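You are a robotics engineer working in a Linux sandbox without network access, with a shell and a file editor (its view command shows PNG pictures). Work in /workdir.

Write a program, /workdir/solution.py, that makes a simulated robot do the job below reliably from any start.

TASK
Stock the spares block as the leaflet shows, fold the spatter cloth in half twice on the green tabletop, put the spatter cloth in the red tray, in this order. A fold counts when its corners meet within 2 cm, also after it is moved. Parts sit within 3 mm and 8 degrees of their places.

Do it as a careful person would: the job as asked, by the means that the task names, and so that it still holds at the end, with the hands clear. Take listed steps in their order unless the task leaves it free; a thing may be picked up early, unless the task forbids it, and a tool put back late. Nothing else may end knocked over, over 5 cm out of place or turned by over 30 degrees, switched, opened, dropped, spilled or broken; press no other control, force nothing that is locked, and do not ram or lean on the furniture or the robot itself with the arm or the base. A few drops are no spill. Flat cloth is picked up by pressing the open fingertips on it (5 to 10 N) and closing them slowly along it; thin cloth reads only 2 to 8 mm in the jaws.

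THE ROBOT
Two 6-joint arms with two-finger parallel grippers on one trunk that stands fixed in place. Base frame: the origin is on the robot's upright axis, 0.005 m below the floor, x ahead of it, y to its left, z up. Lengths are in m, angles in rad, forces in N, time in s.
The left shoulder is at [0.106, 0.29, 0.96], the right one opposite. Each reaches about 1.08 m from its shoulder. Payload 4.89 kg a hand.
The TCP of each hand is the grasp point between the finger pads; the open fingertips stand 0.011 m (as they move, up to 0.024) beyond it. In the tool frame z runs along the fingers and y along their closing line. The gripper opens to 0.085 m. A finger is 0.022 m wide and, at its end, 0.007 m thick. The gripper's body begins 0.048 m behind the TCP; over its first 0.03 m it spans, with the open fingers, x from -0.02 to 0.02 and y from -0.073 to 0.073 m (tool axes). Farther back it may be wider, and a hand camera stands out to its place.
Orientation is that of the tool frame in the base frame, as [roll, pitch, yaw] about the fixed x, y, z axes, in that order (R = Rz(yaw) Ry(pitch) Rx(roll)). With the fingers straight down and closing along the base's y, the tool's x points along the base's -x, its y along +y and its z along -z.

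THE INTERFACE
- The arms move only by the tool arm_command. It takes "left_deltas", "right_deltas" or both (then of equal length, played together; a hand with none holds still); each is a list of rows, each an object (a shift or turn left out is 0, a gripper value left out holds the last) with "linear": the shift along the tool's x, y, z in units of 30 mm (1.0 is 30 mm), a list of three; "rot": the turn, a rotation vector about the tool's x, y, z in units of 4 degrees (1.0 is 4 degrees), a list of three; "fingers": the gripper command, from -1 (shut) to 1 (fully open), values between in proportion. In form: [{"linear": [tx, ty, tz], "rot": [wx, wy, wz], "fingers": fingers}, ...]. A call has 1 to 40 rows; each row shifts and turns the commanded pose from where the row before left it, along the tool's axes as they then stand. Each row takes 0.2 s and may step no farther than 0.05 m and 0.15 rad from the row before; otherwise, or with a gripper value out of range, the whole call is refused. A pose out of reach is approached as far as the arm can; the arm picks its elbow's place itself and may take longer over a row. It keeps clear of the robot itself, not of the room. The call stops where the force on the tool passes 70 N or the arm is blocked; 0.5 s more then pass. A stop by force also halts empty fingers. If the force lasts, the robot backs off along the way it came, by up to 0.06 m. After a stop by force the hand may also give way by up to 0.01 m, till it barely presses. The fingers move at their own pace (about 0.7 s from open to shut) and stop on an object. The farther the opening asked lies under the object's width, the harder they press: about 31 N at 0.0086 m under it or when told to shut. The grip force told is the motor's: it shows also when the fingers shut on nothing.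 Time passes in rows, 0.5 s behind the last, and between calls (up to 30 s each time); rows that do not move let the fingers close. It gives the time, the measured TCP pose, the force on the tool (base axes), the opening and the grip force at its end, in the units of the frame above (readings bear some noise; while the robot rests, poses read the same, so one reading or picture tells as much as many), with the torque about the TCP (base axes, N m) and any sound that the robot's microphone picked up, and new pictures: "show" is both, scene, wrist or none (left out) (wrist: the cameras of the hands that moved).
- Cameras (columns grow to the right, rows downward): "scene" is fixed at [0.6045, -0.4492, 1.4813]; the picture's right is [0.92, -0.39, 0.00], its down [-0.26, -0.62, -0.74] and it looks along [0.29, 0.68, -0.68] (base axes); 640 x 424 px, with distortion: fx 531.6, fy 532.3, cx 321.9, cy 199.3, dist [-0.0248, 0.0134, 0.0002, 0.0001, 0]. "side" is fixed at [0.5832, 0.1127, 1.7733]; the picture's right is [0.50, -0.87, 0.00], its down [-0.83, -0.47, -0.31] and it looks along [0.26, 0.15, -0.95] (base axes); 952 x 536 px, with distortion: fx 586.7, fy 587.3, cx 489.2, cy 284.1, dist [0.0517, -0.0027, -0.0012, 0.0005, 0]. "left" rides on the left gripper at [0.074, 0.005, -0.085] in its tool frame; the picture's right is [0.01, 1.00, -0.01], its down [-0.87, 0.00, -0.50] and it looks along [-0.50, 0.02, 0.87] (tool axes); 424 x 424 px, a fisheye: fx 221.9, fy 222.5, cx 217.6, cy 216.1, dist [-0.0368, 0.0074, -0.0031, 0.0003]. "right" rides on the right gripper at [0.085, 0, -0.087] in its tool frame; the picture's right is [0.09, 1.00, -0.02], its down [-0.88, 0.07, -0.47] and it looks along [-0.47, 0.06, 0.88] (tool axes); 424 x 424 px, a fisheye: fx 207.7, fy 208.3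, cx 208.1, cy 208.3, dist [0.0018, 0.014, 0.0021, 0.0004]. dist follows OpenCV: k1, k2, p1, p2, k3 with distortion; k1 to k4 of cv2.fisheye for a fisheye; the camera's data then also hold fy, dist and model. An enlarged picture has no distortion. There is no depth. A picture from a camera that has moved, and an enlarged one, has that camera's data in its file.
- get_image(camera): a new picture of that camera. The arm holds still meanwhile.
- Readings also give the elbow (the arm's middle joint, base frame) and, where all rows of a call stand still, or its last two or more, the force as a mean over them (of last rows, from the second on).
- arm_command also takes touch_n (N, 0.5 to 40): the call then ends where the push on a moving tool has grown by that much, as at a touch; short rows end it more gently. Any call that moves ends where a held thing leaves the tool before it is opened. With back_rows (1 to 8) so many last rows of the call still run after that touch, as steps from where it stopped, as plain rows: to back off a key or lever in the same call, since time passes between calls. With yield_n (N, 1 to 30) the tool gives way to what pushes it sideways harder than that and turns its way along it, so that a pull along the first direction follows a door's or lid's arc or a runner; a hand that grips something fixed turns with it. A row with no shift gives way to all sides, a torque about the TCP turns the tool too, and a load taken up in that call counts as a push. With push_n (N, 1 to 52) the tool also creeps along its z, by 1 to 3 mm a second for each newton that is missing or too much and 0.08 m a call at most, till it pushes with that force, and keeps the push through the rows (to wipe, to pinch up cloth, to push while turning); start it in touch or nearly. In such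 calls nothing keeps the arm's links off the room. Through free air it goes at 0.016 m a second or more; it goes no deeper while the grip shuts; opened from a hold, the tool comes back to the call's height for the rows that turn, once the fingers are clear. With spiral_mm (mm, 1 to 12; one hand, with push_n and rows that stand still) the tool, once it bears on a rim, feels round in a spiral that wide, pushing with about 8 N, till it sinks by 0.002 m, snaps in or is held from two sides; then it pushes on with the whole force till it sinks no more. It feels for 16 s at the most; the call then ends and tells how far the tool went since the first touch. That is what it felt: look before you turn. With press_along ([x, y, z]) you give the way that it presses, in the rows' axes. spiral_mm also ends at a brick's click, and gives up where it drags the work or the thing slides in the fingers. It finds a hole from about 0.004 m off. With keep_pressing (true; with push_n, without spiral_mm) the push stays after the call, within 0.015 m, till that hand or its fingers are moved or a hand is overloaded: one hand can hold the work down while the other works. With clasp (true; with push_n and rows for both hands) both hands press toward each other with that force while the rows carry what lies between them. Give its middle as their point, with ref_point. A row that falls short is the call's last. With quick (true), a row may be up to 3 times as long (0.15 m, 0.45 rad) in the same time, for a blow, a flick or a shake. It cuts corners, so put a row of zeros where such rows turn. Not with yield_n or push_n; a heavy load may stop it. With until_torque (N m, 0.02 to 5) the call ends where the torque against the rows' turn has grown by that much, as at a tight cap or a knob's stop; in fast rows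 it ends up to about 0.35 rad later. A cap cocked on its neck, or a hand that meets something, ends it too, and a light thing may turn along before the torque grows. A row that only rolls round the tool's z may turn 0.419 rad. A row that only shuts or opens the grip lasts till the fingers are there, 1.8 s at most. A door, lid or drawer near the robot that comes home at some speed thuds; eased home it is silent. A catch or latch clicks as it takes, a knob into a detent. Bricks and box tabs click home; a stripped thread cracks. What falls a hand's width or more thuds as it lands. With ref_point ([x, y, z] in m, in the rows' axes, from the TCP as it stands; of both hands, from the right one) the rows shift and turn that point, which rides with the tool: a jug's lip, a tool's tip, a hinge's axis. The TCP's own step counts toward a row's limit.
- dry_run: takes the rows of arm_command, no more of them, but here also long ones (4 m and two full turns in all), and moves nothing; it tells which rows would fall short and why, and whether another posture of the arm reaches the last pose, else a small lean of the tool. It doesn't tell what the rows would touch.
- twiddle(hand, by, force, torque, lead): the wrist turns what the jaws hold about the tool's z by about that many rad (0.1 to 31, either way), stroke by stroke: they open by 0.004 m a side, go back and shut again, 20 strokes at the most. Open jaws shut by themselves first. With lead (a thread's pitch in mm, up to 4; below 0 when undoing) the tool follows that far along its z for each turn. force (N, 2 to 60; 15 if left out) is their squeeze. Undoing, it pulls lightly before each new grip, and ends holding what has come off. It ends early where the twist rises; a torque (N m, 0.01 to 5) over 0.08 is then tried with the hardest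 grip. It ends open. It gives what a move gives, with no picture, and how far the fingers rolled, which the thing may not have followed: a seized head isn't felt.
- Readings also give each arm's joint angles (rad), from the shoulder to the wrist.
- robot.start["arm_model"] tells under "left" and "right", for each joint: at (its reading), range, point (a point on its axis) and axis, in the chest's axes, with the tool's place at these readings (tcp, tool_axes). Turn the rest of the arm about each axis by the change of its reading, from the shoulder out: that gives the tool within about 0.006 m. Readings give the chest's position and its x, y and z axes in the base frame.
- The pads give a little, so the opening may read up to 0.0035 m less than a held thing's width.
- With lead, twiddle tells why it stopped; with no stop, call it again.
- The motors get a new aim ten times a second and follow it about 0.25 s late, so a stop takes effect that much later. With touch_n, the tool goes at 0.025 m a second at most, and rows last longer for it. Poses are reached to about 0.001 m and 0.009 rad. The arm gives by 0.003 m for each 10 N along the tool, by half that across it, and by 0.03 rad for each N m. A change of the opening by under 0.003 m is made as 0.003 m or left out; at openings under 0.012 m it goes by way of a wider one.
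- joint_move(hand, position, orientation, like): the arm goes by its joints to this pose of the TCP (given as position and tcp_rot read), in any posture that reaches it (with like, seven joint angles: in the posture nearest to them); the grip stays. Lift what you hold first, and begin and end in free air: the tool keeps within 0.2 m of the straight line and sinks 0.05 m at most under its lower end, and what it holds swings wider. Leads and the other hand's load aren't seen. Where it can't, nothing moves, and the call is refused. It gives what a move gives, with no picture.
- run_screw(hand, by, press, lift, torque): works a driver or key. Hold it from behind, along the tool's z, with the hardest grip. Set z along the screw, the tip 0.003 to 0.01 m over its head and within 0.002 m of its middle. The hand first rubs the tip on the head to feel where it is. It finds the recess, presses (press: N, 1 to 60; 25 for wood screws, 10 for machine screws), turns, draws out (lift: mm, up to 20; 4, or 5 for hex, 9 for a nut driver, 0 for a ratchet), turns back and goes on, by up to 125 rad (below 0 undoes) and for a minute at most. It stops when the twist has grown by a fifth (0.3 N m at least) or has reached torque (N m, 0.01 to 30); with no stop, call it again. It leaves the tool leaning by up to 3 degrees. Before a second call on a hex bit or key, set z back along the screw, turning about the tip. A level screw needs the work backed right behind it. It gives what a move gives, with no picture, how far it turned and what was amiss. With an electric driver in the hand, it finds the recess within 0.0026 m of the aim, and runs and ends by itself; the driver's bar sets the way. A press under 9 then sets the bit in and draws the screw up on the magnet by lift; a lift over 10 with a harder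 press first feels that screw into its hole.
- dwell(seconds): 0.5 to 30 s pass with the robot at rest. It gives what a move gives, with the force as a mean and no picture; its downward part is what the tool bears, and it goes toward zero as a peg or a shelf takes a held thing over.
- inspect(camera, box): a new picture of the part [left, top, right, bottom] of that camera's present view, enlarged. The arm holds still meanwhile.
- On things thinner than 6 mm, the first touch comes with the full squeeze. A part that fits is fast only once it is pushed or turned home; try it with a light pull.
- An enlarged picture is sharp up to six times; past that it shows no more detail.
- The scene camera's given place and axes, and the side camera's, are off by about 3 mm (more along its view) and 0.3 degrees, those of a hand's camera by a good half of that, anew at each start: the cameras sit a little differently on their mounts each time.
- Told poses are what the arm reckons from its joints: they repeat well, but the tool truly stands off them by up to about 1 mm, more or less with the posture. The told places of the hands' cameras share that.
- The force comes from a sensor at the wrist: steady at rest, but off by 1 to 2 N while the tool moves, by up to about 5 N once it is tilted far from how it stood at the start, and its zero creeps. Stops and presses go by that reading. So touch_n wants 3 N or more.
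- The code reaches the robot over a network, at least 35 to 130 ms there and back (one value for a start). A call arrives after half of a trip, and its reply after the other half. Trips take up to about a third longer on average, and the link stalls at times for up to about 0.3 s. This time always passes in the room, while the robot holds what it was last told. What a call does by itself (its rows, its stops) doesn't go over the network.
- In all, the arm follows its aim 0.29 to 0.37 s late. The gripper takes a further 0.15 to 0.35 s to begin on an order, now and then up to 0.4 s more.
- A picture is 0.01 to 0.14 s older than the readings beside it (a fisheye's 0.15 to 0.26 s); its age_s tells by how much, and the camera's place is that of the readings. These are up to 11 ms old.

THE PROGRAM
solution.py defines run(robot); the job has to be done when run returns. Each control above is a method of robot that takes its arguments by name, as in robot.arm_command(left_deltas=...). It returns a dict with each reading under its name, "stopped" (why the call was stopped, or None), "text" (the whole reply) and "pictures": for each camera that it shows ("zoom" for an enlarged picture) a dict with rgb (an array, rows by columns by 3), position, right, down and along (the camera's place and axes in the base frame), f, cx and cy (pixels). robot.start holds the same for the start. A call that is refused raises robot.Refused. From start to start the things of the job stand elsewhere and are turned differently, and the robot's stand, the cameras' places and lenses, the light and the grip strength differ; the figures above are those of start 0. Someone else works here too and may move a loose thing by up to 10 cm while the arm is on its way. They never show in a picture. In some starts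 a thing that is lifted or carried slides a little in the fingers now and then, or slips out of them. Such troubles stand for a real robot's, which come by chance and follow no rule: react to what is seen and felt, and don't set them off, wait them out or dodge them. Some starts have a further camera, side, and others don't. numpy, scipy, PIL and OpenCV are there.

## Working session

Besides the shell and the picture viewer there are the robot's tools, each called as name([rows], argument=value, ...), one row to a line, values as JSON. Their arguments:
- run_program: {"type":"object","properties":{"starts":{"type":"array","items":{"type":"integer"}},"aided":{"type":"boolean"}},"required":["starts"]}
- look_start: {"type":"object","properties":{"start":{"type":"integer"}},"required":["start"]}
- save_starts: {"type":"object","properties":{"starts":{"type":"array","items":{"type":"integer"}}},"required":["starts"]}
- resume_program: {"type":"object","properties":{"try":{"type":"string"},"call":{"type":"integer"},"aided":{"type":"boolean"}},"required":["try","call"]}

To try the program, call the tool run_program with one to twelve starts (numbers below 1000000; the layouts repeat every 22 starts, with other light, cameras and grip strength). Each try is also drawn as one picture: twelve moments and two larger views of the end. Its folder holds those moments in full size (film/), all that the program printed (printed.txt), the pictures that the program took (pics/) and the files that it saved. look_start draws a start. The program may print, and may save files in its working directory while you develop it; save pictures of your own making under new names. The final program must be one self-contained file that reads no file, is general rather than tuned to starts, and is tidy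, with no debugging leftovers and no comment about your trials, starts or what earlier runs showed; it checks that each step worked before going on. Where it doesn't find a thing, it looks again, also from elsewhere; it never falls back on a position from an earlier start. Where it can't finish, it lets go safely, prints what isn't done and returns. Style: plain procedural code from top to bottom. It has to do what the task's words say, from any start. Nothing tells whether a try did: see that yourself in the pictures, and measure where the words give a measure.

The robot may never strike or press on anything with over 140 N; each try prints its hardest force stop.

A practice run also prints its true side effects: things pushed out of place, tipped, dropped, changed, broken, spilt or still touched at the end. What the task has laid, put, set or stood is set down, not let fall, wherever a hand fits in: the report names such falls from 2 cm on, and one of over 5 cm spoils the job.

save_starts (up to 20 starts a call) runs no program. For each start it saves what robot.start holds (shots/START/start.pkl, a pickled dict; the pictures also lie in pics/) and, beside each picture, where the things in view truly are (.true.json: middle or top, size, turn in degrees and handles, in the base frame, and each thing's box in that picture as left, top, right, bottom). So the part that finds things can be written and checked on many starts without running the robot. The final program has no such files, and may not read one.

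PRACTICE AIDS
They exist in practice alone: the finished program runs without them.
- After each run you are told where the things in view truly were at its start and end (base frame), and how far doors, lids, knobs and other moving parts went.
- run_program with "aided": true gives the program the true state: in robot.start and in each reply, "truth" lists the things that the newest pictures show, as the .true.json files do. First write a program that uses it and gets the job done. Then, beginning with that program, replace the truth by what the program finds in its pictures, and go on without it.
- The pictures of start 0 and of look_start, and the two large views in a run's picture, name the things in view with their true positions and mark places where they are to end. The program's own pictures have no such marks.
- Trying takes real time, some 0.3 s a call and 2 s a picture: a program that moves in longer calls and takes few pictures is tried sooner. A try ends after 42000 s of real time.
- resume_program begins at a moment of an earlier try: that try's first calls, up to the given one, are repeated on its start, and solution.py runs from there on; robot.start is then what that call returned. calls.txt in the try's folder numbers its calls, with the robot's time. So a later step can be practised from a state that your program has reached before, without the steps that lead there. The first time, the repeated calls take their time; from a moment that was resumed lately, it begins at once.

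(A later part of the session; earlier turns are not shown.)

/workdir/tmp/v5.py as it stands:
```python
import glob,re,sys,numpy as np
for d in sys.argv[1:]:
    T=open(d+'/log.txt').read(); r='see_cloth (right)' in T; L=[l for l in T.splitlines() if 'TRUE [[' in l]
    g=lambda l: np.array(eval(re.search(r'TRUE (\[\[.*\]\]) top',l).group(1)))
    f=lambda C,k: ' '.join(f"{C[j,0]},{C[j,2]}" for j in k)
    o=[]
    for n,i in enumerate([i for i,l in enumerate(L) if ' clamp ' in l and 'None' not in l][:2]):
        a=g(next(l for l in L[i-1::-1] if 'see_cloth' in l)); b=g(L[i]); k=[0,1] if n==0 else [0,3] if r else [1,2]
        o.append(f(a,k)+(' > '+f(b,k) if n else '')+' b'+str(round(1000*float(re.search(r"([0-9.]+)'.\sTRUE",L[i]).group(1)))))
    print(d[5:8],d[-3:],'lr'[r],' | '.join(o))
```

```bash
cd /workdir && cat src/dev.py && cat sum show last 2>/dev/null | head -60
```

```text
np.set_printoptions(precision=4, suppress=True, linewidth=200)
_log = []
def P(*a):
    if not _log: _log.append(open("log.txt", "w"))
    print(*a, file=_log[0], flush=True)
def things(r, name):
    T = r.get("truth", [])
    T = T["things"] if isinstance(T, dict) else T
    return [t for t in T if t["name"] == name]
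def corners_true(cam="scene", radius=0.22, tag="", dz=0.04):
    c = S["cc"]
    view = present_view(cam)
    px = project(view, [c + [0, 0, dz] + radius * d for d in (view["right"], -view["right"], view["down"] * .7, -view["down"] * .7)])
    h, w = view["rgb"].shape[:2]
    lo = np.clip(px.min(0), 0, [w - 20, h - 20]); hi = np.clip(px.max(0), lo + 20, [w, h])
    r = S["robot"].inspect(camera=cam, box=[int(v) for v in (*lo, *hi)])
    t = things(r, "spatter cloth")[0]
    P(tag, str(t["own_corners"]).replace("0.", "."), t["top_z"], t["lies_open"], "| outline", str([c[:2] for c in t["corners"]]).replace("0.", ".")); S["outline"] = np.array(t["corners"])
    return np.array(t["own_corners"])
def true_part(t):
    kind = NOZZLE if t["name"] == "gas nozzle" else TIP
    tl = math.radians(t["tilt"])
    axis = heading(math.radians(t["yaw"] + (90 if kind is NOZZLE else -90))) * math.sin(tl) + UP * math.cos(tl)
    return {"kind": kind, "axis": axis, "foot": np.array(t["centre"]) - axis * kind["outline"][-1, 0] * S["scale"] / 2}
def true_world(T):
    g = lambda n: [t for t in T if t["name"] == n]
    t = g("green tabletop")[0]
    n = heading(math.radians(t["yaw"] + 90)); e = cross(UP, n)
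    S.update(top=t["top"][2], inward=n, leftward=e, front=n @ t["top"] - 0.35, ends=(e @ t["top"] - 0.862, e @ t["top"] + 0.862))
    b = g("spares block")[0]
    S.update(scale=b["size"][0] / 0.165, block=(*b["centre"][:2], math.radians(b["yaw"])), seated={})
    t = g("red tray")[0]; u = heading(math.radians(t["yaw"])) * t["size"][0] / 2; v = cross(UP, u)
    S["tray"] = np.array([t["top"] + u * i + v * j for i, j in ((-1, -1), (1, -1), (1, 1), (-1, 1))])
    S["cloth"] = np.array(g("spatter cloth")[0]["corners"])
    seen = {}
    for t in g("gas nozzle") + g("contact tip"): seen[tuple(t["centre"])] = true_part(t)
    S["loose"] = list(seen.values())

import pickle, sys
REC = []
class Spy:
    def __init__(self, robot): self.r = robot; self.start = robot.start; self.Refused = robot.Refused; self.n = 0
    def __getattr__(self, name):
        def call(**k):
            r = getattr(self.r, name)(**k); self.n += 1
            S["last"] = r
            if "time_s" in r: S["t"] = r["time_s"]
            note(r)
            f = sys._getframe(1); tags = []
            while f and f.f_code.co_name != "run": tags.append(f.f_code.co_name); f = f.f_back
            if r.get("stopped") and "as much as was asked" not in r["stopped"] and "it sank" not in r["stopped"]: P("  STOP", self.n, tags[1:5], r["stopped"][:110])
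            with open("texts.txt", "a") as tf: print("#", self.n, name, tags[:5], {a: (len(b) if "deltas" in a else b) for a, b in k.items()}, "\n" + r.get("text", ""), file=tf)
            if "sound" in r.get("text", ""): P("  SOUND", self.n, tags[:4], [l for l in r["text"].splitlines() if "sound" in l])
            for cam, p in r.get("pictures", {}).items():
                rec = dict(n=self.n, tags=tags, tag=S.get("tag"), cam=k.get("camera", cam), pic={a: b for a, b in p.items() if a != "rgb"}, png=cv2.imencode(".png", np.ascontiguousarray(p["rgb"]))[1].tobytes(), truth=r.get("truth"),
                           S={a: b for a, b in S.items() if a not in ("robot", "cameras", "last", "views")})
                with open("rec.pkl", "ab") as f: pickle.dump(rec, f)
            return r
        return call
def last_truth():
    T = S["last"].get("truth", [])
    return T["things"] if isinstance(T, dict) else T

def short(v):
    if isinstance(v, dict): return (f"{v['kind']['name'][0]}{'S' if standing(v) else 'L'}{(v['foot'] * 1000).round().astype(int).tolist()}s{v.get('support', 0):.2f}" if "foot" in v else f"{rel(v['centre'])}@{rdeg(v['ahead'])} {v['length'] * 1000:.0f}x{v['width'] * 1000:.0f} f{v['fill']:.2f}" if "fill" in v else v.get("name", "{}")[:3])
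    if isinstance(v, np.ndarray): return str(v.round(4).tolist()) if v.size <= 4 else "A"
    if isinstance(v, (tuple, list)): return "(" + ",".join(short(x) for x in v[:8]) + ")"
    if isinstance(v, float): return f"{v:.4f}"
    return str(v)
def trace(*names, only_bad=False, after=None):
    for name in names:
        def wrap(f, name=name):
            def g(*a, **k):
                r = f(*a, **k)
                if not only_bad or r is None or r is False or r is np.False_:
                    P(S["robot"].n, round(S.get("t", 0)), name, short(a)[:90], "->", short(r)[:60], after() if after else "")
                return r
            return g
        globals()[name] = wrap(globals()[name])
def world():
    T = last_truth(); o = f"top {S['top']:.4f} sc {S['scale']:.3f} blk {short(S['block'])} front {S['front']:.3f}@{math.degrees(bearing(S['inward'])):.1f} ends {short(S['ends'])} seated {len(S['seated'])} loose {short(S['loose'])}"
    for t in T:
        if t["name"] == "green tabletop": o += f" TRUE top {t['top'][2]} front {heading(math.radians(t['yaw'] + 90)) @ t['top'] - 0.35:.3f}@{t['yaw'] + 90}"
    return o

def cloth_truth():
    t = [t for t in last_truth() if t["name"] == "spatter cloth"]
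    if not t or "own_corners" not in t[0]: return ""
    C = np.array(t[0]["own_corners"]); C = np.c_[depth_behind_edge(C), C @ S["leftward"], C[:, 2] - S["top"]]
    return "TRUE " + str((C * 1000).round().astype(int).tolist()).replace(" ", "") + f" top {(t[0]['top_z'] - S['top']) * 1000:.0f} open {t[0]['lies_open']}"
def rel(p): return [round(depth_behind_edge(p) * 1000), round(p @ S["leftward"] * 1000)]
def rdeg(d): return round(math.degrees(math.atan2(d @ S["leftward"], d @ S["inward"])), 1)
#!/bin/bash
# sum NNN : short logs of a batch + top views of the cloth in tmp/m.png
cd /workdir; for d in runs/$1_*; do echo == $d; grep -v "peek\|survey (.*seated [08]\|seen_edge\| go (\|hover_over" $d/log.txt | sed 's/TRUE \[\[.*\]\] top/top/; s/see_cloth (\w*) -> //; s/ open [0-9.]*//' | cut -c1-${W:-140}; cat $d/printed.txt; done; cd tmp; SK=${SK:-2} R=0.16 python r4.py ../runs/$1_*; date
#!/bin/bash
# show [k] [cols] [scale] : log + montage of the pictures of the k-th last run
d=$(/workdir/last $1); cut -c1-${W:-220} $d/log.txt; python /workdir/tmp/mont.py /workdir/tmp/m.png ${2:-3} ${3:-0.7} $(ls $d/pics/*.png | grep -v "${X:-scene.png}" | tail -${N:-12})
#!/bin/bash
ls -d /workdir/runs/* | tail -${1:-1} | head -1
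```

```bash
cd /workdir && python tmp/v4.py $(for d in runs/06[5-9]_* runs/07[0-4]_*; do [ -f $d/log.txt ] && echo $d; done) 2>&1 | sort -k2,2 -s | cut -c1-220
```

```text
065_start135 l L3  strip far(1-0)   6,  7 near(2-3)  -1,  9 h 9| clamped  -2,  8 | landed 2-3   2,  9 3-0  -9, -3 | after 1:   5,  9 2:  11,  9 3:   5,  4 h25
065_start136 l L4  strip far(1-0)   8,  7 near(2-3)   0, 10 h 7| clamped  -1,  7 | landed 2-3   1,  8 3-0  -6, -1 | after 1:   4,  9 2:  10,  5 3:   6, -2 h30
065_start138 l L6  strip far(1-0)   6,  0 near(2-3)   0,  1 h15| clamped  -1,  1 | landed 2-3   0,  1 3-0  -5,  2 | after 1:   9,  0 2:  -2,  8 3:  -6,  8 h25
065_start139 l L7  strip far(1-0)   3,  7 near(2-3)  -4,  8 h12| clamped  -4,  8 | landed 2-3   3,  9 3-0  -9,  2 | after 1:   3, 11 2:   3, 17 3:  -3, 14 h23
065_start140 l L8  strip far(1-0)  19, -2 near(2-3)   5, 18 h12| clamped   4, 16 | landed 2-3   2, 16 3-0   2,-25 | after 1:  15,  0 2:  23,-12 3:  20,-21 h26
065_start145 l L13 strip far(1-0)  -8, 18 near(2-3)  -8, 15 h16| clamped -11, 12 | landed 2-3   9, 11 3-0 -19,  5 | after 1:  -4, 22 2:  -3, 27 3: -18, 24 h18
065_start154 l L0  strip far(1-0)   7, -1 near(2-3)  -1,  5 h14| clamped  -1,  5 | landed 2-3   0,  4 3-0  -3,  0 | after 1:   9,  1 2:   3, 14 3:  -2, 15 h20
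066_start135 l L3  strip far(1-0)   1,  9 near(2-3)  -2,  9 h 7| clamped  -2,  8 | landed 2-3   3, 10 3-0  -9, -1 | after 1:   2, 10 2:   9, 14 3:   6,  8 h21
066_start136 l L4  strip far(1-0)   7,  8 near(2-3)  -1,  8 h 8| clamped  -3,  7 | landed 2-3   2,  8 3-0  -9, -3 | after 1:   4,  9 2:   9,  4 3:   5, -1 h21
066_start138 l L6  strip far(1-0)   8,  0 near(2-3)  -2,  4 h16| clamped  -2,  4 | landed 2-3   1,  4 3-0  -4, -1 | after 1:   9,  0 2:   4,  5 3:  -2,  4 h26
066_start154 l L0  strip far(1-0)   8, -1 near(2-3)  -1,  4 h14| clamped  -1,  4 | landed 2-3   2,  4 3-0  -3,  1 | after 1:   8, -1 2:   7, 12 3:   1, 11 h19
068_start135 l L3  strip far(1-0)   4, 10 near(2-3)  -3,  9 h 7| clamped  -3,  8 | landed 2-3   3,  7 3-0 -11, -1 | after 1:   1, 12 2:   8, 10 3:   1,  3 h15
068_start136 l L4  strip far(1-0)   6,  9 near(2-3)   2, 10 h 7| clamped   2,  9 | landed 2-3   0, 10 3-0  -5, -1 | after 1:   6, 10 2:   6, 11 3:   5,  3 h14
068_start138 l L6  strip far(1-0)   6, -4 near(2-3)  -3,  1 h17| clamped  -3,  1 | landed 2-3   1,  0 3-0  -1,  1 | after 1:  10, -2 2:   9,  3 3:   3,  5 h34
068_start154 l L0  strip far(1-0)   5,  1 near(2-3)   1,  3 h13| clamped   0,  3 | landed 2-3   0,  3 3-0  -7, -1 | after 1:   6,  2 2:   3,  3 3:   0,  2 h26
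069_start139 l L7  strip far(1-0)   8,  0 near(2-3)   1,  6 h14| clamped   1,  6 | landed 2-3  -1,  6 3-0  -4,  0 | after 1:   9, -1 2:   5,  6 3:   2,  4 h24
069_start140 l L8  strip far(1-0)   4,  0 near(2-3)   2,  3 h14| clamped   1,  3 | landed 2-3   1,  3 3-0 -13, -3 | after 1:   3,  0 2:   3,  0 3:   4, -3 h28
069_start143 l L11 strip far(1-0)   5, -4 near(2-3)   3,  3 h15| clamped   2,  3 | landed 2-3   0,  3 3-0  -5,  1 | after 1:   6, -3 2:   4,  5 3:   4,  3 h40
069_start145 l L13 strip far(1-0)   7,  7 near(2-3)   1,  8 h10| clamped   1,  7 | landed 2-3   0,  7 3-0   2,  2 | after 1:   9,  7 2:  11, 13 3:   8,  8 h17
069_start148 l L16 strip far(1-0)   7,  4 near(2-3)   3,  9 h12| clamped   1,  9 | landed 2-3  -1,  9 3-0  -3, -3 | after 1:   6,  4 2:   0,  8 3:  -1,  3 h21
070_start149 l L17 strip far(1-0)   8, -5 near(2-3)  -1,  0 h18| clamped  -2,  0 | landed 2-3   2, -2 3-0  -6, -4 | after 1:  10, -3 2:   8, -6 3:   4, -4 h45
070_start150 l L18 strip far(1-0)   6,  4 near(2-3)  -2,  4 h13| clamped  -4,  4 | landed 2-3   3,  4 3-0  -9,  0 | after 1:   7,  5 2:   8,  4 3:   2,  2 h19
070_start151 l L19 strip far(1-0)   9, -5 near(2-3)   3,  7 h15| clamped   1,  7 | landed 2-3  -1,  7 3-0  -1,-12 | after 1:  10, -3 2:   8, -3 3:   6, -8 h29
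071_start149 l L17 strip far(1-0)   6,  0 near(2-3)  -3,  1 h17| clamped  -3,  1 | landed 2-3   2,  0 3-0  -4,  3 | after 1:   9,  0 2:   7,  3 3:   0,  4 h29
069_start133 r L1  strip far(1-0)   6,  7 near(2-3)   2,  9 h10| clamped  -1,  8 | landed 2-3   1,  9 3-0  -1, -2 | after 1:   5,  7 2:  10,  8 3:   8,  5 h19
069_start134 r L2  strip far(1-0)   3,  7 near(2-3)  -3,  9 h 4| clamped  -3, 10 | landed 2-3   4,  8 3-0  -8, -4 | after 1:   1,  8 2:   6,  3 3:   0, -3 h14
069_start137 r L5  strip far(1-0)   6, -3 near(2-3)  -3, -1 h16| clamped  -3,  0 | landed 2-3   1,  0 3-0 -49,-11 | after 1:   4, -1 2:  -2,-10 3: -22,  9 h38
069_start144 r L12 strip far(1-0)   6,  3 near(2-3)   1,  4 h14| clamped   1,  4 | landed 2-3   0,  4 3-0 -59,  5 | after 1:   6,  3 2: -24, 13 3: -30, 15 h26
069_start147 r L15 strip far(1-0)   9, -5 near(2-3)   1,  5 h16| clamped   0,  5 | landed 2-3  -3,  5 3-0  -2, -5 | after 1:   9, -3 2:   6,  1 3:   4,  0 h28
070_start137 r L5  strip far(1-0)   8, -3 near(2-3)   0,  6 h15| clamped   0,  7 | landed 2-3  -1,  7 3-0  -1,-13 | after 1:   8, -1 2:   6, -7 3:   3,-10 h26
070_start141 r L9  strip far(1-0)   2,  8 near(2-3)  -2, 10 h 7| clamped  -7,  7 | landed 2-3   5,  5 3-0  -9, -6 | after 1:   0, 10 2:   4,  0 3:  -1, -4 h15
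070_start142 r L10 strip far(1-0)   5,  0 near(2-3)   0,  0 h16| clamped  -4, -3 | landed 2-3   1, -2 3-0  -3, -8 | after 1:   6, -1 2:   7,-10 3:   6, -5 h28
070_start144 r L12 strip far(1-0)   5,  2 near(2-3)   0,  6 h13| clamped  -1,  7 | landed 2-3   1,  6 3-0  -5, -7 | after 1:   7,  3 2:   6, -1 3:   3, -2 h20
070_start152 r L20 strip far(1-0)   4,  7 near(2-3)   0,  9 h10| clamped  -8,  5 | landed 2-3   4,  2 3-0  -3, -2 | after 1:  -1,  7 2:  13,  1 3:   6,  1 h20
071_start137 r L5  strip far(1-0)   6, -6 near(2-3)  -2, -1 h18| clamped  -3, -2 | landed 2-3   1, -2 3-0 -12,  1 | after 1:   2, -5 2:  -3, -2 3: -10,  9 h29
071_start141 r L9  strip far(1-0)   5,  8 near(2-3)  -1, 12 h 6| clamped  -2, 10 | landed 2-3   3, 11 3-0  -2, -1 | after 1:   3,  9 2:  10, 11 3:   7,  6 h18
071_start142 r L10 strip far(1-0)   5, -1 near(2-3)  -3,  0 h16| clamped  -6, -3 | landed 2-3   3, -3 3-0  -3,  0 | after 1:   3,  0 2:  11, -3 3:  -1, 10 h26
```

```bash
cd /workdir && python tmp/v5.py $(for d in runs/06[8-9]_* runs/07[0-1]_*; do [ -f $d/log.txt ] && echo $d; done) 2>&1 | sort -k3,3 -s | cut -c1-200; grep -n "def near_edge" -A22 src/d_see.py; grep -n "def cloth_shape" -A16 src/d_see.py; grep -n "def cloth_corner" -A18 src/d_see.py;  grep -n "def edge_error" -A22 src/*.py | head -40
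```

```text
068 135 l -19,-6 -20,-4 b18 | -22,3 -19,1 > -22,18 -19,13 b15
068 136 l -15,-9 -18,-6 b14 | -19,2 -21,-1 > -17,15 -19,13 b11
068 138 l -20,-1 -20,-1 b18 | -20,5 -17,3 > -21,20 -18,16 b17
068 154 l -19,-4 -20,-3 b18 | -19,4 -20,2 > -18,14 -18,12 b16
069 139 l -21,-6 -22,-5 b18 | -20,3 -21,2 > -18,14 -19,13 b16
069 140 l -17,-6 -18,-4 b13 | -20,2 -22,0 > -19,15 -20,14 b15
069 143 l -18,-4 -20,-3 b16 | -18,4 -21,2 > -18,14 -20,13 b15
069 145 l -20,-7 -21,-4 b18 | -18,4 -19,2 > -18,16 -19,14 b12
069 148 l -18,-4 -22,-4 b18 | -18,4 -21,4 > -17,14 -18,12 b15
070 149 l -19,1 -23,-2 b19 | -18,6 -17,4 > -20,18 -18,16 b15
070 150 l -19,-3 -19,-2 b18 | -20,4 -18,2 > -21,17 -17,12 b16
070 151 l -16,-4 -19,-4 b15 | -19,4 -22,1 > -19,16 -20,15 b14
071 149 l -20,0 -20,0 b17 | -18,6 -15,4 > -19,17 -16,13 b15
069 133 r -22,-6 -22,-5 b18 | -25,-4 -27,-7 > -25,21 -24,18 b18
069 134 r -16,-10 -18,-8 b11 | -24,-9 -21,-10 > -24,19 -21,14 b15
069 137 r -19,-2 -20,-2 b13 | -23,4 -20,0 > -22,15 -19,11 b16
069 144 r -16,-1 -21,-1 b17 | -18,3 -19,1 > -18,17 -19,15 b14
069 147 r -19,3 -21,-2 b12 | -26,2 -27,-3 > -26,14 -26,13 b18
070 137 r -18,-1 -20,-2 b13 | -25,4 -25,0 > -22,15 -22,13 b18
070 141 r -17,-8 -21,-7 b12 | -25,-14 -23,-16 > -26,22 -19,14 b15
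070 142 r -19,-2 -20,-2 b17 | -22,4 -22,0 > -25,21 -21,17 b17
070 144 r -20,-2 -18,-1 b18 | -25,-1 -25,-4 > -25,21 -24,19 b19
070 152 r -16,-9 -20,-8 b12 | -24,-14 -24,-16 > -30,24 -22,17 b14
071 137 r -19,-2 -20,-2 b14 | -22,5 -20,0 > -21,17 -18,15 b18
071 141 r -17,-8 -20,-6 b12 | -24,-9 -23,-12 > -25,21 -23,17 b13
071 142 r -20,-2 -19,-2 b18 | -21,4 -18,1 > -25,20 -19,16 b17
477:def near_edge(shape):
478-    return edge_between(*(cloth_corner(shape["points"], sign * cross(UP, shape["ahead"]), -shape["ahead"]) for sign in (1, -1)))
479-
480-
481-def clutter(picture, centre):
482-    """The points round a place on the table that things other than the cloth cover."""
483-    points = grid(at_height(centre, S["top"]), 0.36, 0.004)
484-    red, blue, _, seen = top_view(picture, points)
485-    other = seen & ((blue > 0.15) | (red > 0.7)) & (depth_behind_edge(points) > 0.01)
486-    return np.vstack([points[ndimage.binary_opening(other, iterations=2)], obstacles(on_block(0.0, 0.0, 0.0))[:, :3]])
487-
488-
489-def hull(points):
490-    return points[cv2.convexHull(np.float32(points[:, :2]), returnPoints=False)[:, 0]]
455:def cloth_shape(points, ahead):
456-    """The rectangle round the cloth, taken along its side nearest to a direction, and the cloth's corners in it."""
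457-    box = rectangle(points)
458-    sides = box - np.roll(box, 1, 0)
459-    ahead = max(map(unit, sides), key=lambda side: side @ ahead)
460-    left = cross(UP, ahead)
461-    length, width, outline = abs(sides @ ahead).max(), abs(sides @ left).max(), hull(points)
462-    return {"centre": at_height(box.mean(0), S["top"]), "ahead": ahead, "length": length, "width": width,
463-            "fill": cv2.contourArea(np.float32(outline[:, :2])) / (length * width), "outline": outline, "points": points}
464-
465-
466-def cloth_corner(points, u, v):
467-    """Where the two sides of the cloth meet that face in two directions."""
468-    close = points[np.linalg.norm(points - points[np.argmax(points @ (u + v))], axis=1) < 0.012]
469-    return at_height(u * (close @ u).max() + v * (close @ v).max(), S["top"])
470-
471-
466:def cloth_corner(points, u, v):
467-    """Where the two sides of the cloth meet that face in two directions."""
468-    close = points[np.linalg.norm(points - points[np.argmax(points @ (u + v))], axis=1) < 0.012]
469-    return at_height(u * (close @ u).max() + v * (close @ v).max(), S["top"])
470-
471-
472-def edge_between(left, right):
473-    """The middle of the cloth's edge between two corners, the direction from it away from the robot, and its length."""
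474-    return (left + right) / 2, cross(unit(left - right), UP), np.linalg.norm(left - right)
475-
476-
477-def near_edge(shape):
478-    return edge_between(*(cloth_corner(shape["points"], sign * cross(UP, shape["ahead"]), -shape["ahead"]) for sign in (1, -1)))
479-
480-
481-def clutter(picture, centre):
482-    """The points round a place on the table that things other than the cloth cover."""
483-    points = grid(at_height(centre, S["top"]), 0.36, 0.004)
484-    red, blue, _, seen = top_view(picture, points)
src/d_see.py:430:def edge_error(picture, outline):
src/d_see.py-431-    """How far behind its known place a picture shows the table's front edge beside the cloth."""
src/d_see.py-432-    side = outline.mean(0) @ S["leftward"]
src/d_see.py-433-    points, tangents = line(on_table(0, side - 0.24), on_table(0, side + 0.24), 120)
src/d_see.py-434-    bare = [depth_in(outline, point) < -0.02 for point in points]
src/d_see.py-435-    shifts = np.arange(-0.012, 0.012, 0.0003)
src/d_see.py-436-    points = points + shifts[:, None, None] * S["inward"]
src/d_see.py-437-    support = edge_support(picture, edge_map(picture, 1.0), points, tangents) @ bare / max(sum(bare), 40)
src/d_see.py-438-    return shifts[support.argmax()] if depth_behind_edge(picture["position"]) > 0 and support.max() > 0.3 else 0.0
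src/d_see.py-439-
src/d_see.py-440-
src/d_see.py-441-def cloth_points(picture, centre, reach, pitch=0.002):
src/d_see.py-442-    """The points of the table's level round a place that the cloth covers in a picture, or None."""
src/d_see.py-443-    points = grid(at_height(centre, S["top"] + 0.003), reach, pitch)
src/d_see.py-444-    measure_green(picture, centre)
src/d_see.py-445-    red, blue, light, seen = top_view(picture, points)
src/d_see.py-446-    mask = seen & (red - blue > 0.42) & (red > 0.17) & (red + blue < 0.5) & (light > -1.3)
src/d_see.py-447-    mask &= (points @ S["leftward"] < S["ends"][1] - 0.03) & (depth_behind_edge(points) > -0.08)
src/d_see.py-448-    margin = round(0.009 / pitch)
src/d_see.py-449-    for patch in patches(mask, margin)[:1]:
src/d_see.py-450-        if patch.sum() * pitch ** 2 > 0.002:
src/d_see.py-451-            return points[ndimage.binary_dilation(patch, iterations=margin, mask=mask)]
src/d_see.py-452-    return None
```

```bash
cd /workdir && for d in runs/069_* runs/07[0-1]_*; do [ -f $d/log.txt ] && grep -q "see_cloth (right)" $d/log.txt && echo $d $(grep " clamp " $d/log.txt | sed "s/TRUE.*//; s/^[0-9]* clamp//" | tr -d "'\n"); done; cat runs/087_start218/printed.txt | cut -c1-200;  grep " clamp " runs/087_start218/log.txt | cut -c1-100
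```

```text
runs/069_start133 [-21, 212] -> ((0.1082,0.0000), 0.0185) [-25, 216] -> ((0.0487,-0.3500), 0.0183) [-29, 209] -> ((0,0.0000), 0.0258)
runs/069_start134 [-15, 119] -> ((0.1082,-0.1500), 0.0107) [-22, 153] -> ((0.0502,-0.3500), 0.0148) [-30, 148] -> ((0,0.0000), 0.0273)
runs/069_start137 [-21, 80] -> ((0.1087,-0.4500), 0.0129) [-25, 139] -> ((0.0457,-0.5000), 0.0164) [-28, 134] -> ((0,0.0000), 0.0249)
runs/069_start144 [-20, 225] -> ((0.1100,0.0000), 0.0174) [-21, 224] -> ((0.0489,-0.3500), 0.0142) [-27, 217] -> ((0,0.0000), 0.0244)
runs/069_start147 [-21, 100] -> ((0.1093,-0.6000), 0.0122) [-28, 164] -> ((0.0476,-0.6500), 0.0182) [-30, 161] -> ((0,0.0000), 0.0269)
runs/070_start137 [-21, 80] -> ((0.1088,-0.4500), 0.0130) [-27, 137] -> ((0.0483,-0.5000), 0.0185) [-30, 134] -> ((0,0.0000), 0.0273)
runs/070_start141 [-17, 184] -> ((0.1090,-0.1500), 0.0120) [-22, 219] -> ((0.0490,-0.3500), 0.0153) [-27, 203] -> ((0,0.0000), 0.0244)
runs/070_start142 [-20, 200] -> ((0.1093,0.0000), 0.0174) [-24, 205] -> ((0.0467,-0.3500), 0.0171) [-28, 204] -> ((0,0.0000), 0.0245)
runs/070_start144 [-21, 225] -> ((0.1101,0.0000), 0.0183) [-26, 231] -> ((0.0496,-0.3500), 0.0190) [-32, 227] -> ((0,0.0000), 0.0289)
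runs/070_start152 [-15, 174] -> ((0.1075,0.0000), 0.0122) [-21, 180] -> ((0.0482,-0.3500), 0.0142) [-29, 167] -> ((0,0.0000), 0.0260)
runs/071_start137 [-22, 81] -> ((0.1087,-0.4500), 0.0138) [-25, 170] -> ((0.0458,-0.3500), 0.0179) [-33, 168] -> ((0,0.0000), 0.0298)
runs/071_start141 [-16, 186] -> ((0.1091,-0.1500), 0.0118) [-20, 219] -> ((0.0492,-0.3500), 0.0129) [-25, 210] -> ((0,0.0000), 0.0224)
runs/071_start142 [-21, 208] -> ((0.1101,0.0000), 0.0175) [-23, 216] -> ((0.0468,-0.3500), 0.0166) [-26, 209] -> ((0,0.0000), 0.0235)
TRUE [[-20,101,-15],[244,93,3],[241,102,1],[-21,112,-22]] top 10 open 0.49
before TRUE [[-28,102,-2],[244,93,3],[241,102,1],[-13,113,-16]] top 10  GAP 23 9 max 272
12 TRUE [[-22,102,23],[244,93,3],[241,102,1],[-12,112,-1]] top 2  GAP 28 9 max 267
9 TRUE [[-28,101,19],[219,82,3],[219,91,1],[-12,119,4]] top 19  GAP 28 9 max 248
before TRUE [[153,108,31],[152,100,3],[151,108,1],[137,121,20]] top 31  GAP 23 9 max 31
folded TRUE [[163,104,3],[152,100,3],[151,108,1],[149,117,16]] top 21 open 0.25  GAP 23 9 max 23
before TRUE [[-32,158,-2],[-30,170,-2],[-23,164,-3],[-16,161,14]] top 21  GAP 23 9 max 23
12 TRUE [[-30,158,13],[-29,169,11],[-22,163,7],[-14,160,18]] top 21  GAP 17 10 max 19
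9 TRUE [[-30,159,24],[-30,169,22],[-24,164,17],[-19,160,18]] top 24  GAP 13 9 max 16
before TRUE [[284,414,47],[280,424,46],[283,419,39],[288,417,34]] top 47  GAP 14 9 max 16
end TRUE [[255,407,8],[252,416,7],[257,412,5],[268,412,17]] top 25 open 0.25  GAP 17 6 max 19
13 clamp [-20, 168] -> ('(0.0482,-0.3500)', '0.0134') TRUE [[-28,101,19],[219,82,3],[219,91,1],[-12,
43 clamp [-33, 162] -> ('(0,0.0000)', '0.0298') TRUE [[-30,159,24],[-30,169,22],[-24,164,17],[-19,16
```

```bash
cd /workdir && cat tmp/v6.py tmp/env.py tmp/ed.py; diff <(cat src/[a-h]_*.py) tmp/solution_081.py && echo same
```

```text
# strip before the turn: seen setbacks of the near open / hem corner from the extreme; after: seen and true overhangs
exec(open('/workdir/tmp/env.py').read())
for d in sys.argv[1:]:
    out=[]; before=None
    for r in recs(d):
        if "see_cloth" not in r["tags"]: continue
        S["green"]=r["S"]["green"]; S["mount"]=r["S"]["mount"]; p=old_rec(r); hand=r["cam"]
        t=[t for t in r["truth"] if t["name"]=="spatter cloth"]
        if not t or "flat" not in S: continue
        c=at_height(rectangle(S["cloth"]).mean(0),S["top"]); pts=cloth_points(p,c,0.5)
        sh=cloth_shape(pts-edge_error(p,hull(pts))*S["inward"],S["inward"]); C=np.array(t[0]["own_corners"])
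        if folds_in(sh)!=1: continue
        k=[0,3] if hand=="right" else [1,2]
        if "turn_to_edge" not in r["tags"]:
            along=sh["ahead"] if sh["length"]>sh["width"] else cross(UP,sh["ahead"]); along=along*OUTWARD[hand]*np.sign(cross(UP,along)@S["open"])
            ext=(sh["outline"]@along).min(); o=OUTWARD[hand]*cross(UP,along)
            L0=sh['length'] if sh['length']>sh['width'] else sh['width']; LO=(cloth_corner(sh['points'],o,along)-cloth_corner(sh['points'],o,-along))@along
            before=[round(1000*(cloth_corner(sh["points"],s*o,-along)@along-ext)) for s in (1,-1)]+[(1000*(C[k]@along-ext)).round().astype(int).tolist()]
        else:
            o=OUTWARD[hand]*cross(UP,sh["ahead"])
            seen=[round(-1000*depth_behind_edge(cloth_corner(sh["points"],s*o,-sh["ahead"]))) for s in (1,-1)]
            arc=np.hypot(depth_behind_edge(C[k]),np.minimum(C[k,2]-S["top"]-[.003,.001],0))*1000
            print(d[-12:-9],d[-3:],hand[0],'shorter',round(1000*(L0-sh['length'])),'est O',round(1000*(LO-depth_behind_edge(cloth_corner(sh['points'],o,sh['ahead'])))),'est M',round(1000*(L0-depth_behind_edge(sh['outline']).max())),'z',round(1000*(C[k,2].min()-S['top'])),'seen O,M',seen,'true O',arc.round().astype(int).tolist()); break
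import sys,time,glob
from rec import *
exec(compile(''.join(open('/workdir/src/'+f).read() for f in ('a_base.py','c_plan.py','d_see.py','e_survey.py','f_parts.py','g_cloth.py','dev.py')),'prog','exec'))
def old_rec(r,green=None):
    """set S from a record of the aided runs 018/021; gives the picture"""
    keep={k:S.get(k,{}) for k in('mount','green')}; S.clear(); S.update(r['S']); S.update(keep)
    for p in S['loose']+list(S['seated'].values()): p['kind']=NOZZLE if p['kind']['name']=='gas nozzle' else TIP
    return remounted({k:(np.array(v) if isinstance(v,list) else v) for k,v in r['pic'].items()},r['cam'])
def set_green(r):
    S['green']={}; S['mount']={}; p=old_rec(r); g=grid(on_block(0.,0.,0.),.15,.003); a,b,l,seen=top_view(p,g)
    m=seen&(g@S['inward']>S['front'])&(g@S['leftward']<S['ends'][1]); m&=a<np.percentile(a[m],50)
    S['green'][r['cam']]=np.median(np.dstack([a,b,l])[m],0)
def draw(im,p,part,col):
    for x,y in project(p,part_contour(part,p['position'])[0] if isinstance(part,dict) else part): 
        if 0<=x<im.shape[1] and 0<=y<im.shape[0]: cv2.circle(im,(int(x+.5),int(y+.5)),1,col,-1)
def sub(f,a,b):
    f='/workdir/src/'+f; s=open(f).read(); assert s.count(a)==1,(f,a,s.count(a)); open(f,'w').write(s.replace(a,b))
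same
```

```bash
cd /workdir/tmp && sed "s/print(d\[-12:-9\].*/print(d[-12:-9],d[-3:],hand[0],'setback O,M',before,'seen O,M',seen,'true O',arc.round().astype(int).tolist(),'z',round(1000*(C[k,2].min()-S['top']))); break/" v6.py > v7.py && python v7.py $(for d in ../runs/06[8-9]_* ../runs/07[0-1]_*; do [ -f $d/rec.pkl ] && echo $d; done) 2>&1 | sort -k3,3 -s
```

```text
068 135 l setback O,M [6, 1, [10, 13]] seen O,M [25, 18] true O [22, 19] z 1
068 136 l setback O,M [8, 0, [12, 8]] seen O,M [21, 15] true O [19, 21] z -1
068 138 l setback O,M [8, 0, [9, 11]] seen O,M [22, 25] true O [20, 17] z 3
068 154 l setback O,M [9, 1, [11, 10]] seen O,M [21, 24] true O [19, 20] z 2
069 139 l setback O,M [10, 0, [13, 10]] seen O,M [20, 25] true O [20, 21] z 2
069 140 l setback O,M [9, 0, [11, 9]] seen O,M [19, 23] true O [20, 22] z 0
069 143 l setback O,M [9, 0, [13, 10]] seen O,M [21, 23] true O [18, 21] z 2
069 145 l setback O,M [6, 0, [10, 9]] seen O,M [19, 19] true O [18, 19] z 2
069 148 l setback O,M [8, 0, [11, 9]] seen O,M [21, 23] true O [18, 21] z 4
070 149 l setback O,M [9, 0, [9, 11]] seen O,M [19, 25] true O [18, 17] z 4
070 150 l setback O,M [5, 1, [10, 12]] seen O,M [22, 24] true O [20, 18] z 2
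070 151 l setback O,M [8, 1, [13, 10]] seen O,M [23, 19] true O [19, 22] z 1
071 149 l setback O,M [7, 0, [10, 13]] seen O,M [20, 24] true O [18, 15] z 4
069 133 r setback O,M [3, 0, [4, 1]] seen O,M [25, 25] true O [26, 28] z -7
069 134 r setback O,M [7, 0, [9, 11]] seen O,M [23, 20] true O [27, 23] z -10
069 137 r setback O,M [5, 0, [6, 9]] seen O,M [24, 25] true O [23, 20] z 0
069 144 r setback O,M [8, 0, [9, 8]] seen O,M [20, 22] true O [18, 19] z 1
069 147 r setback O,M [6, 0, [5, 4]] seen O,M [27, 28] true O [26, 28] z -3
070 137 r setback O,M [3, 0, [6, 6]] seen O,M [27, 27] true O [25, 25] z 0
070 141 r setback O,M [6, 1, [5, 4]] seen O,M [23, 21] true O [30, 28] z -16
070 142 r setback O,M [7, 0, [7, 7]] seen O,M [24, 24] true O [22, 22] z 0
070 144 r setback O,M [5, 0, [4, 3]] seen O,M [25, 26] true O [26, 25] z -4
070 152 r setback O,M [7, 0, [7, 3]] seen O,M [22, 20] true O [30, 30] z -16
071 137 r setback O,M [4, 0, [5, 8]] seen O,M [24, 26] true O [22, 20] z 0
071 141 r setback O,M [9, 1, [10, 7]] seen O,M [19, 20] true O [26, 26] z -12
071 142 r setback O,M [7, 0, [8, 10]] seen O,M [23, 24] true O [21, 18] z 1
```

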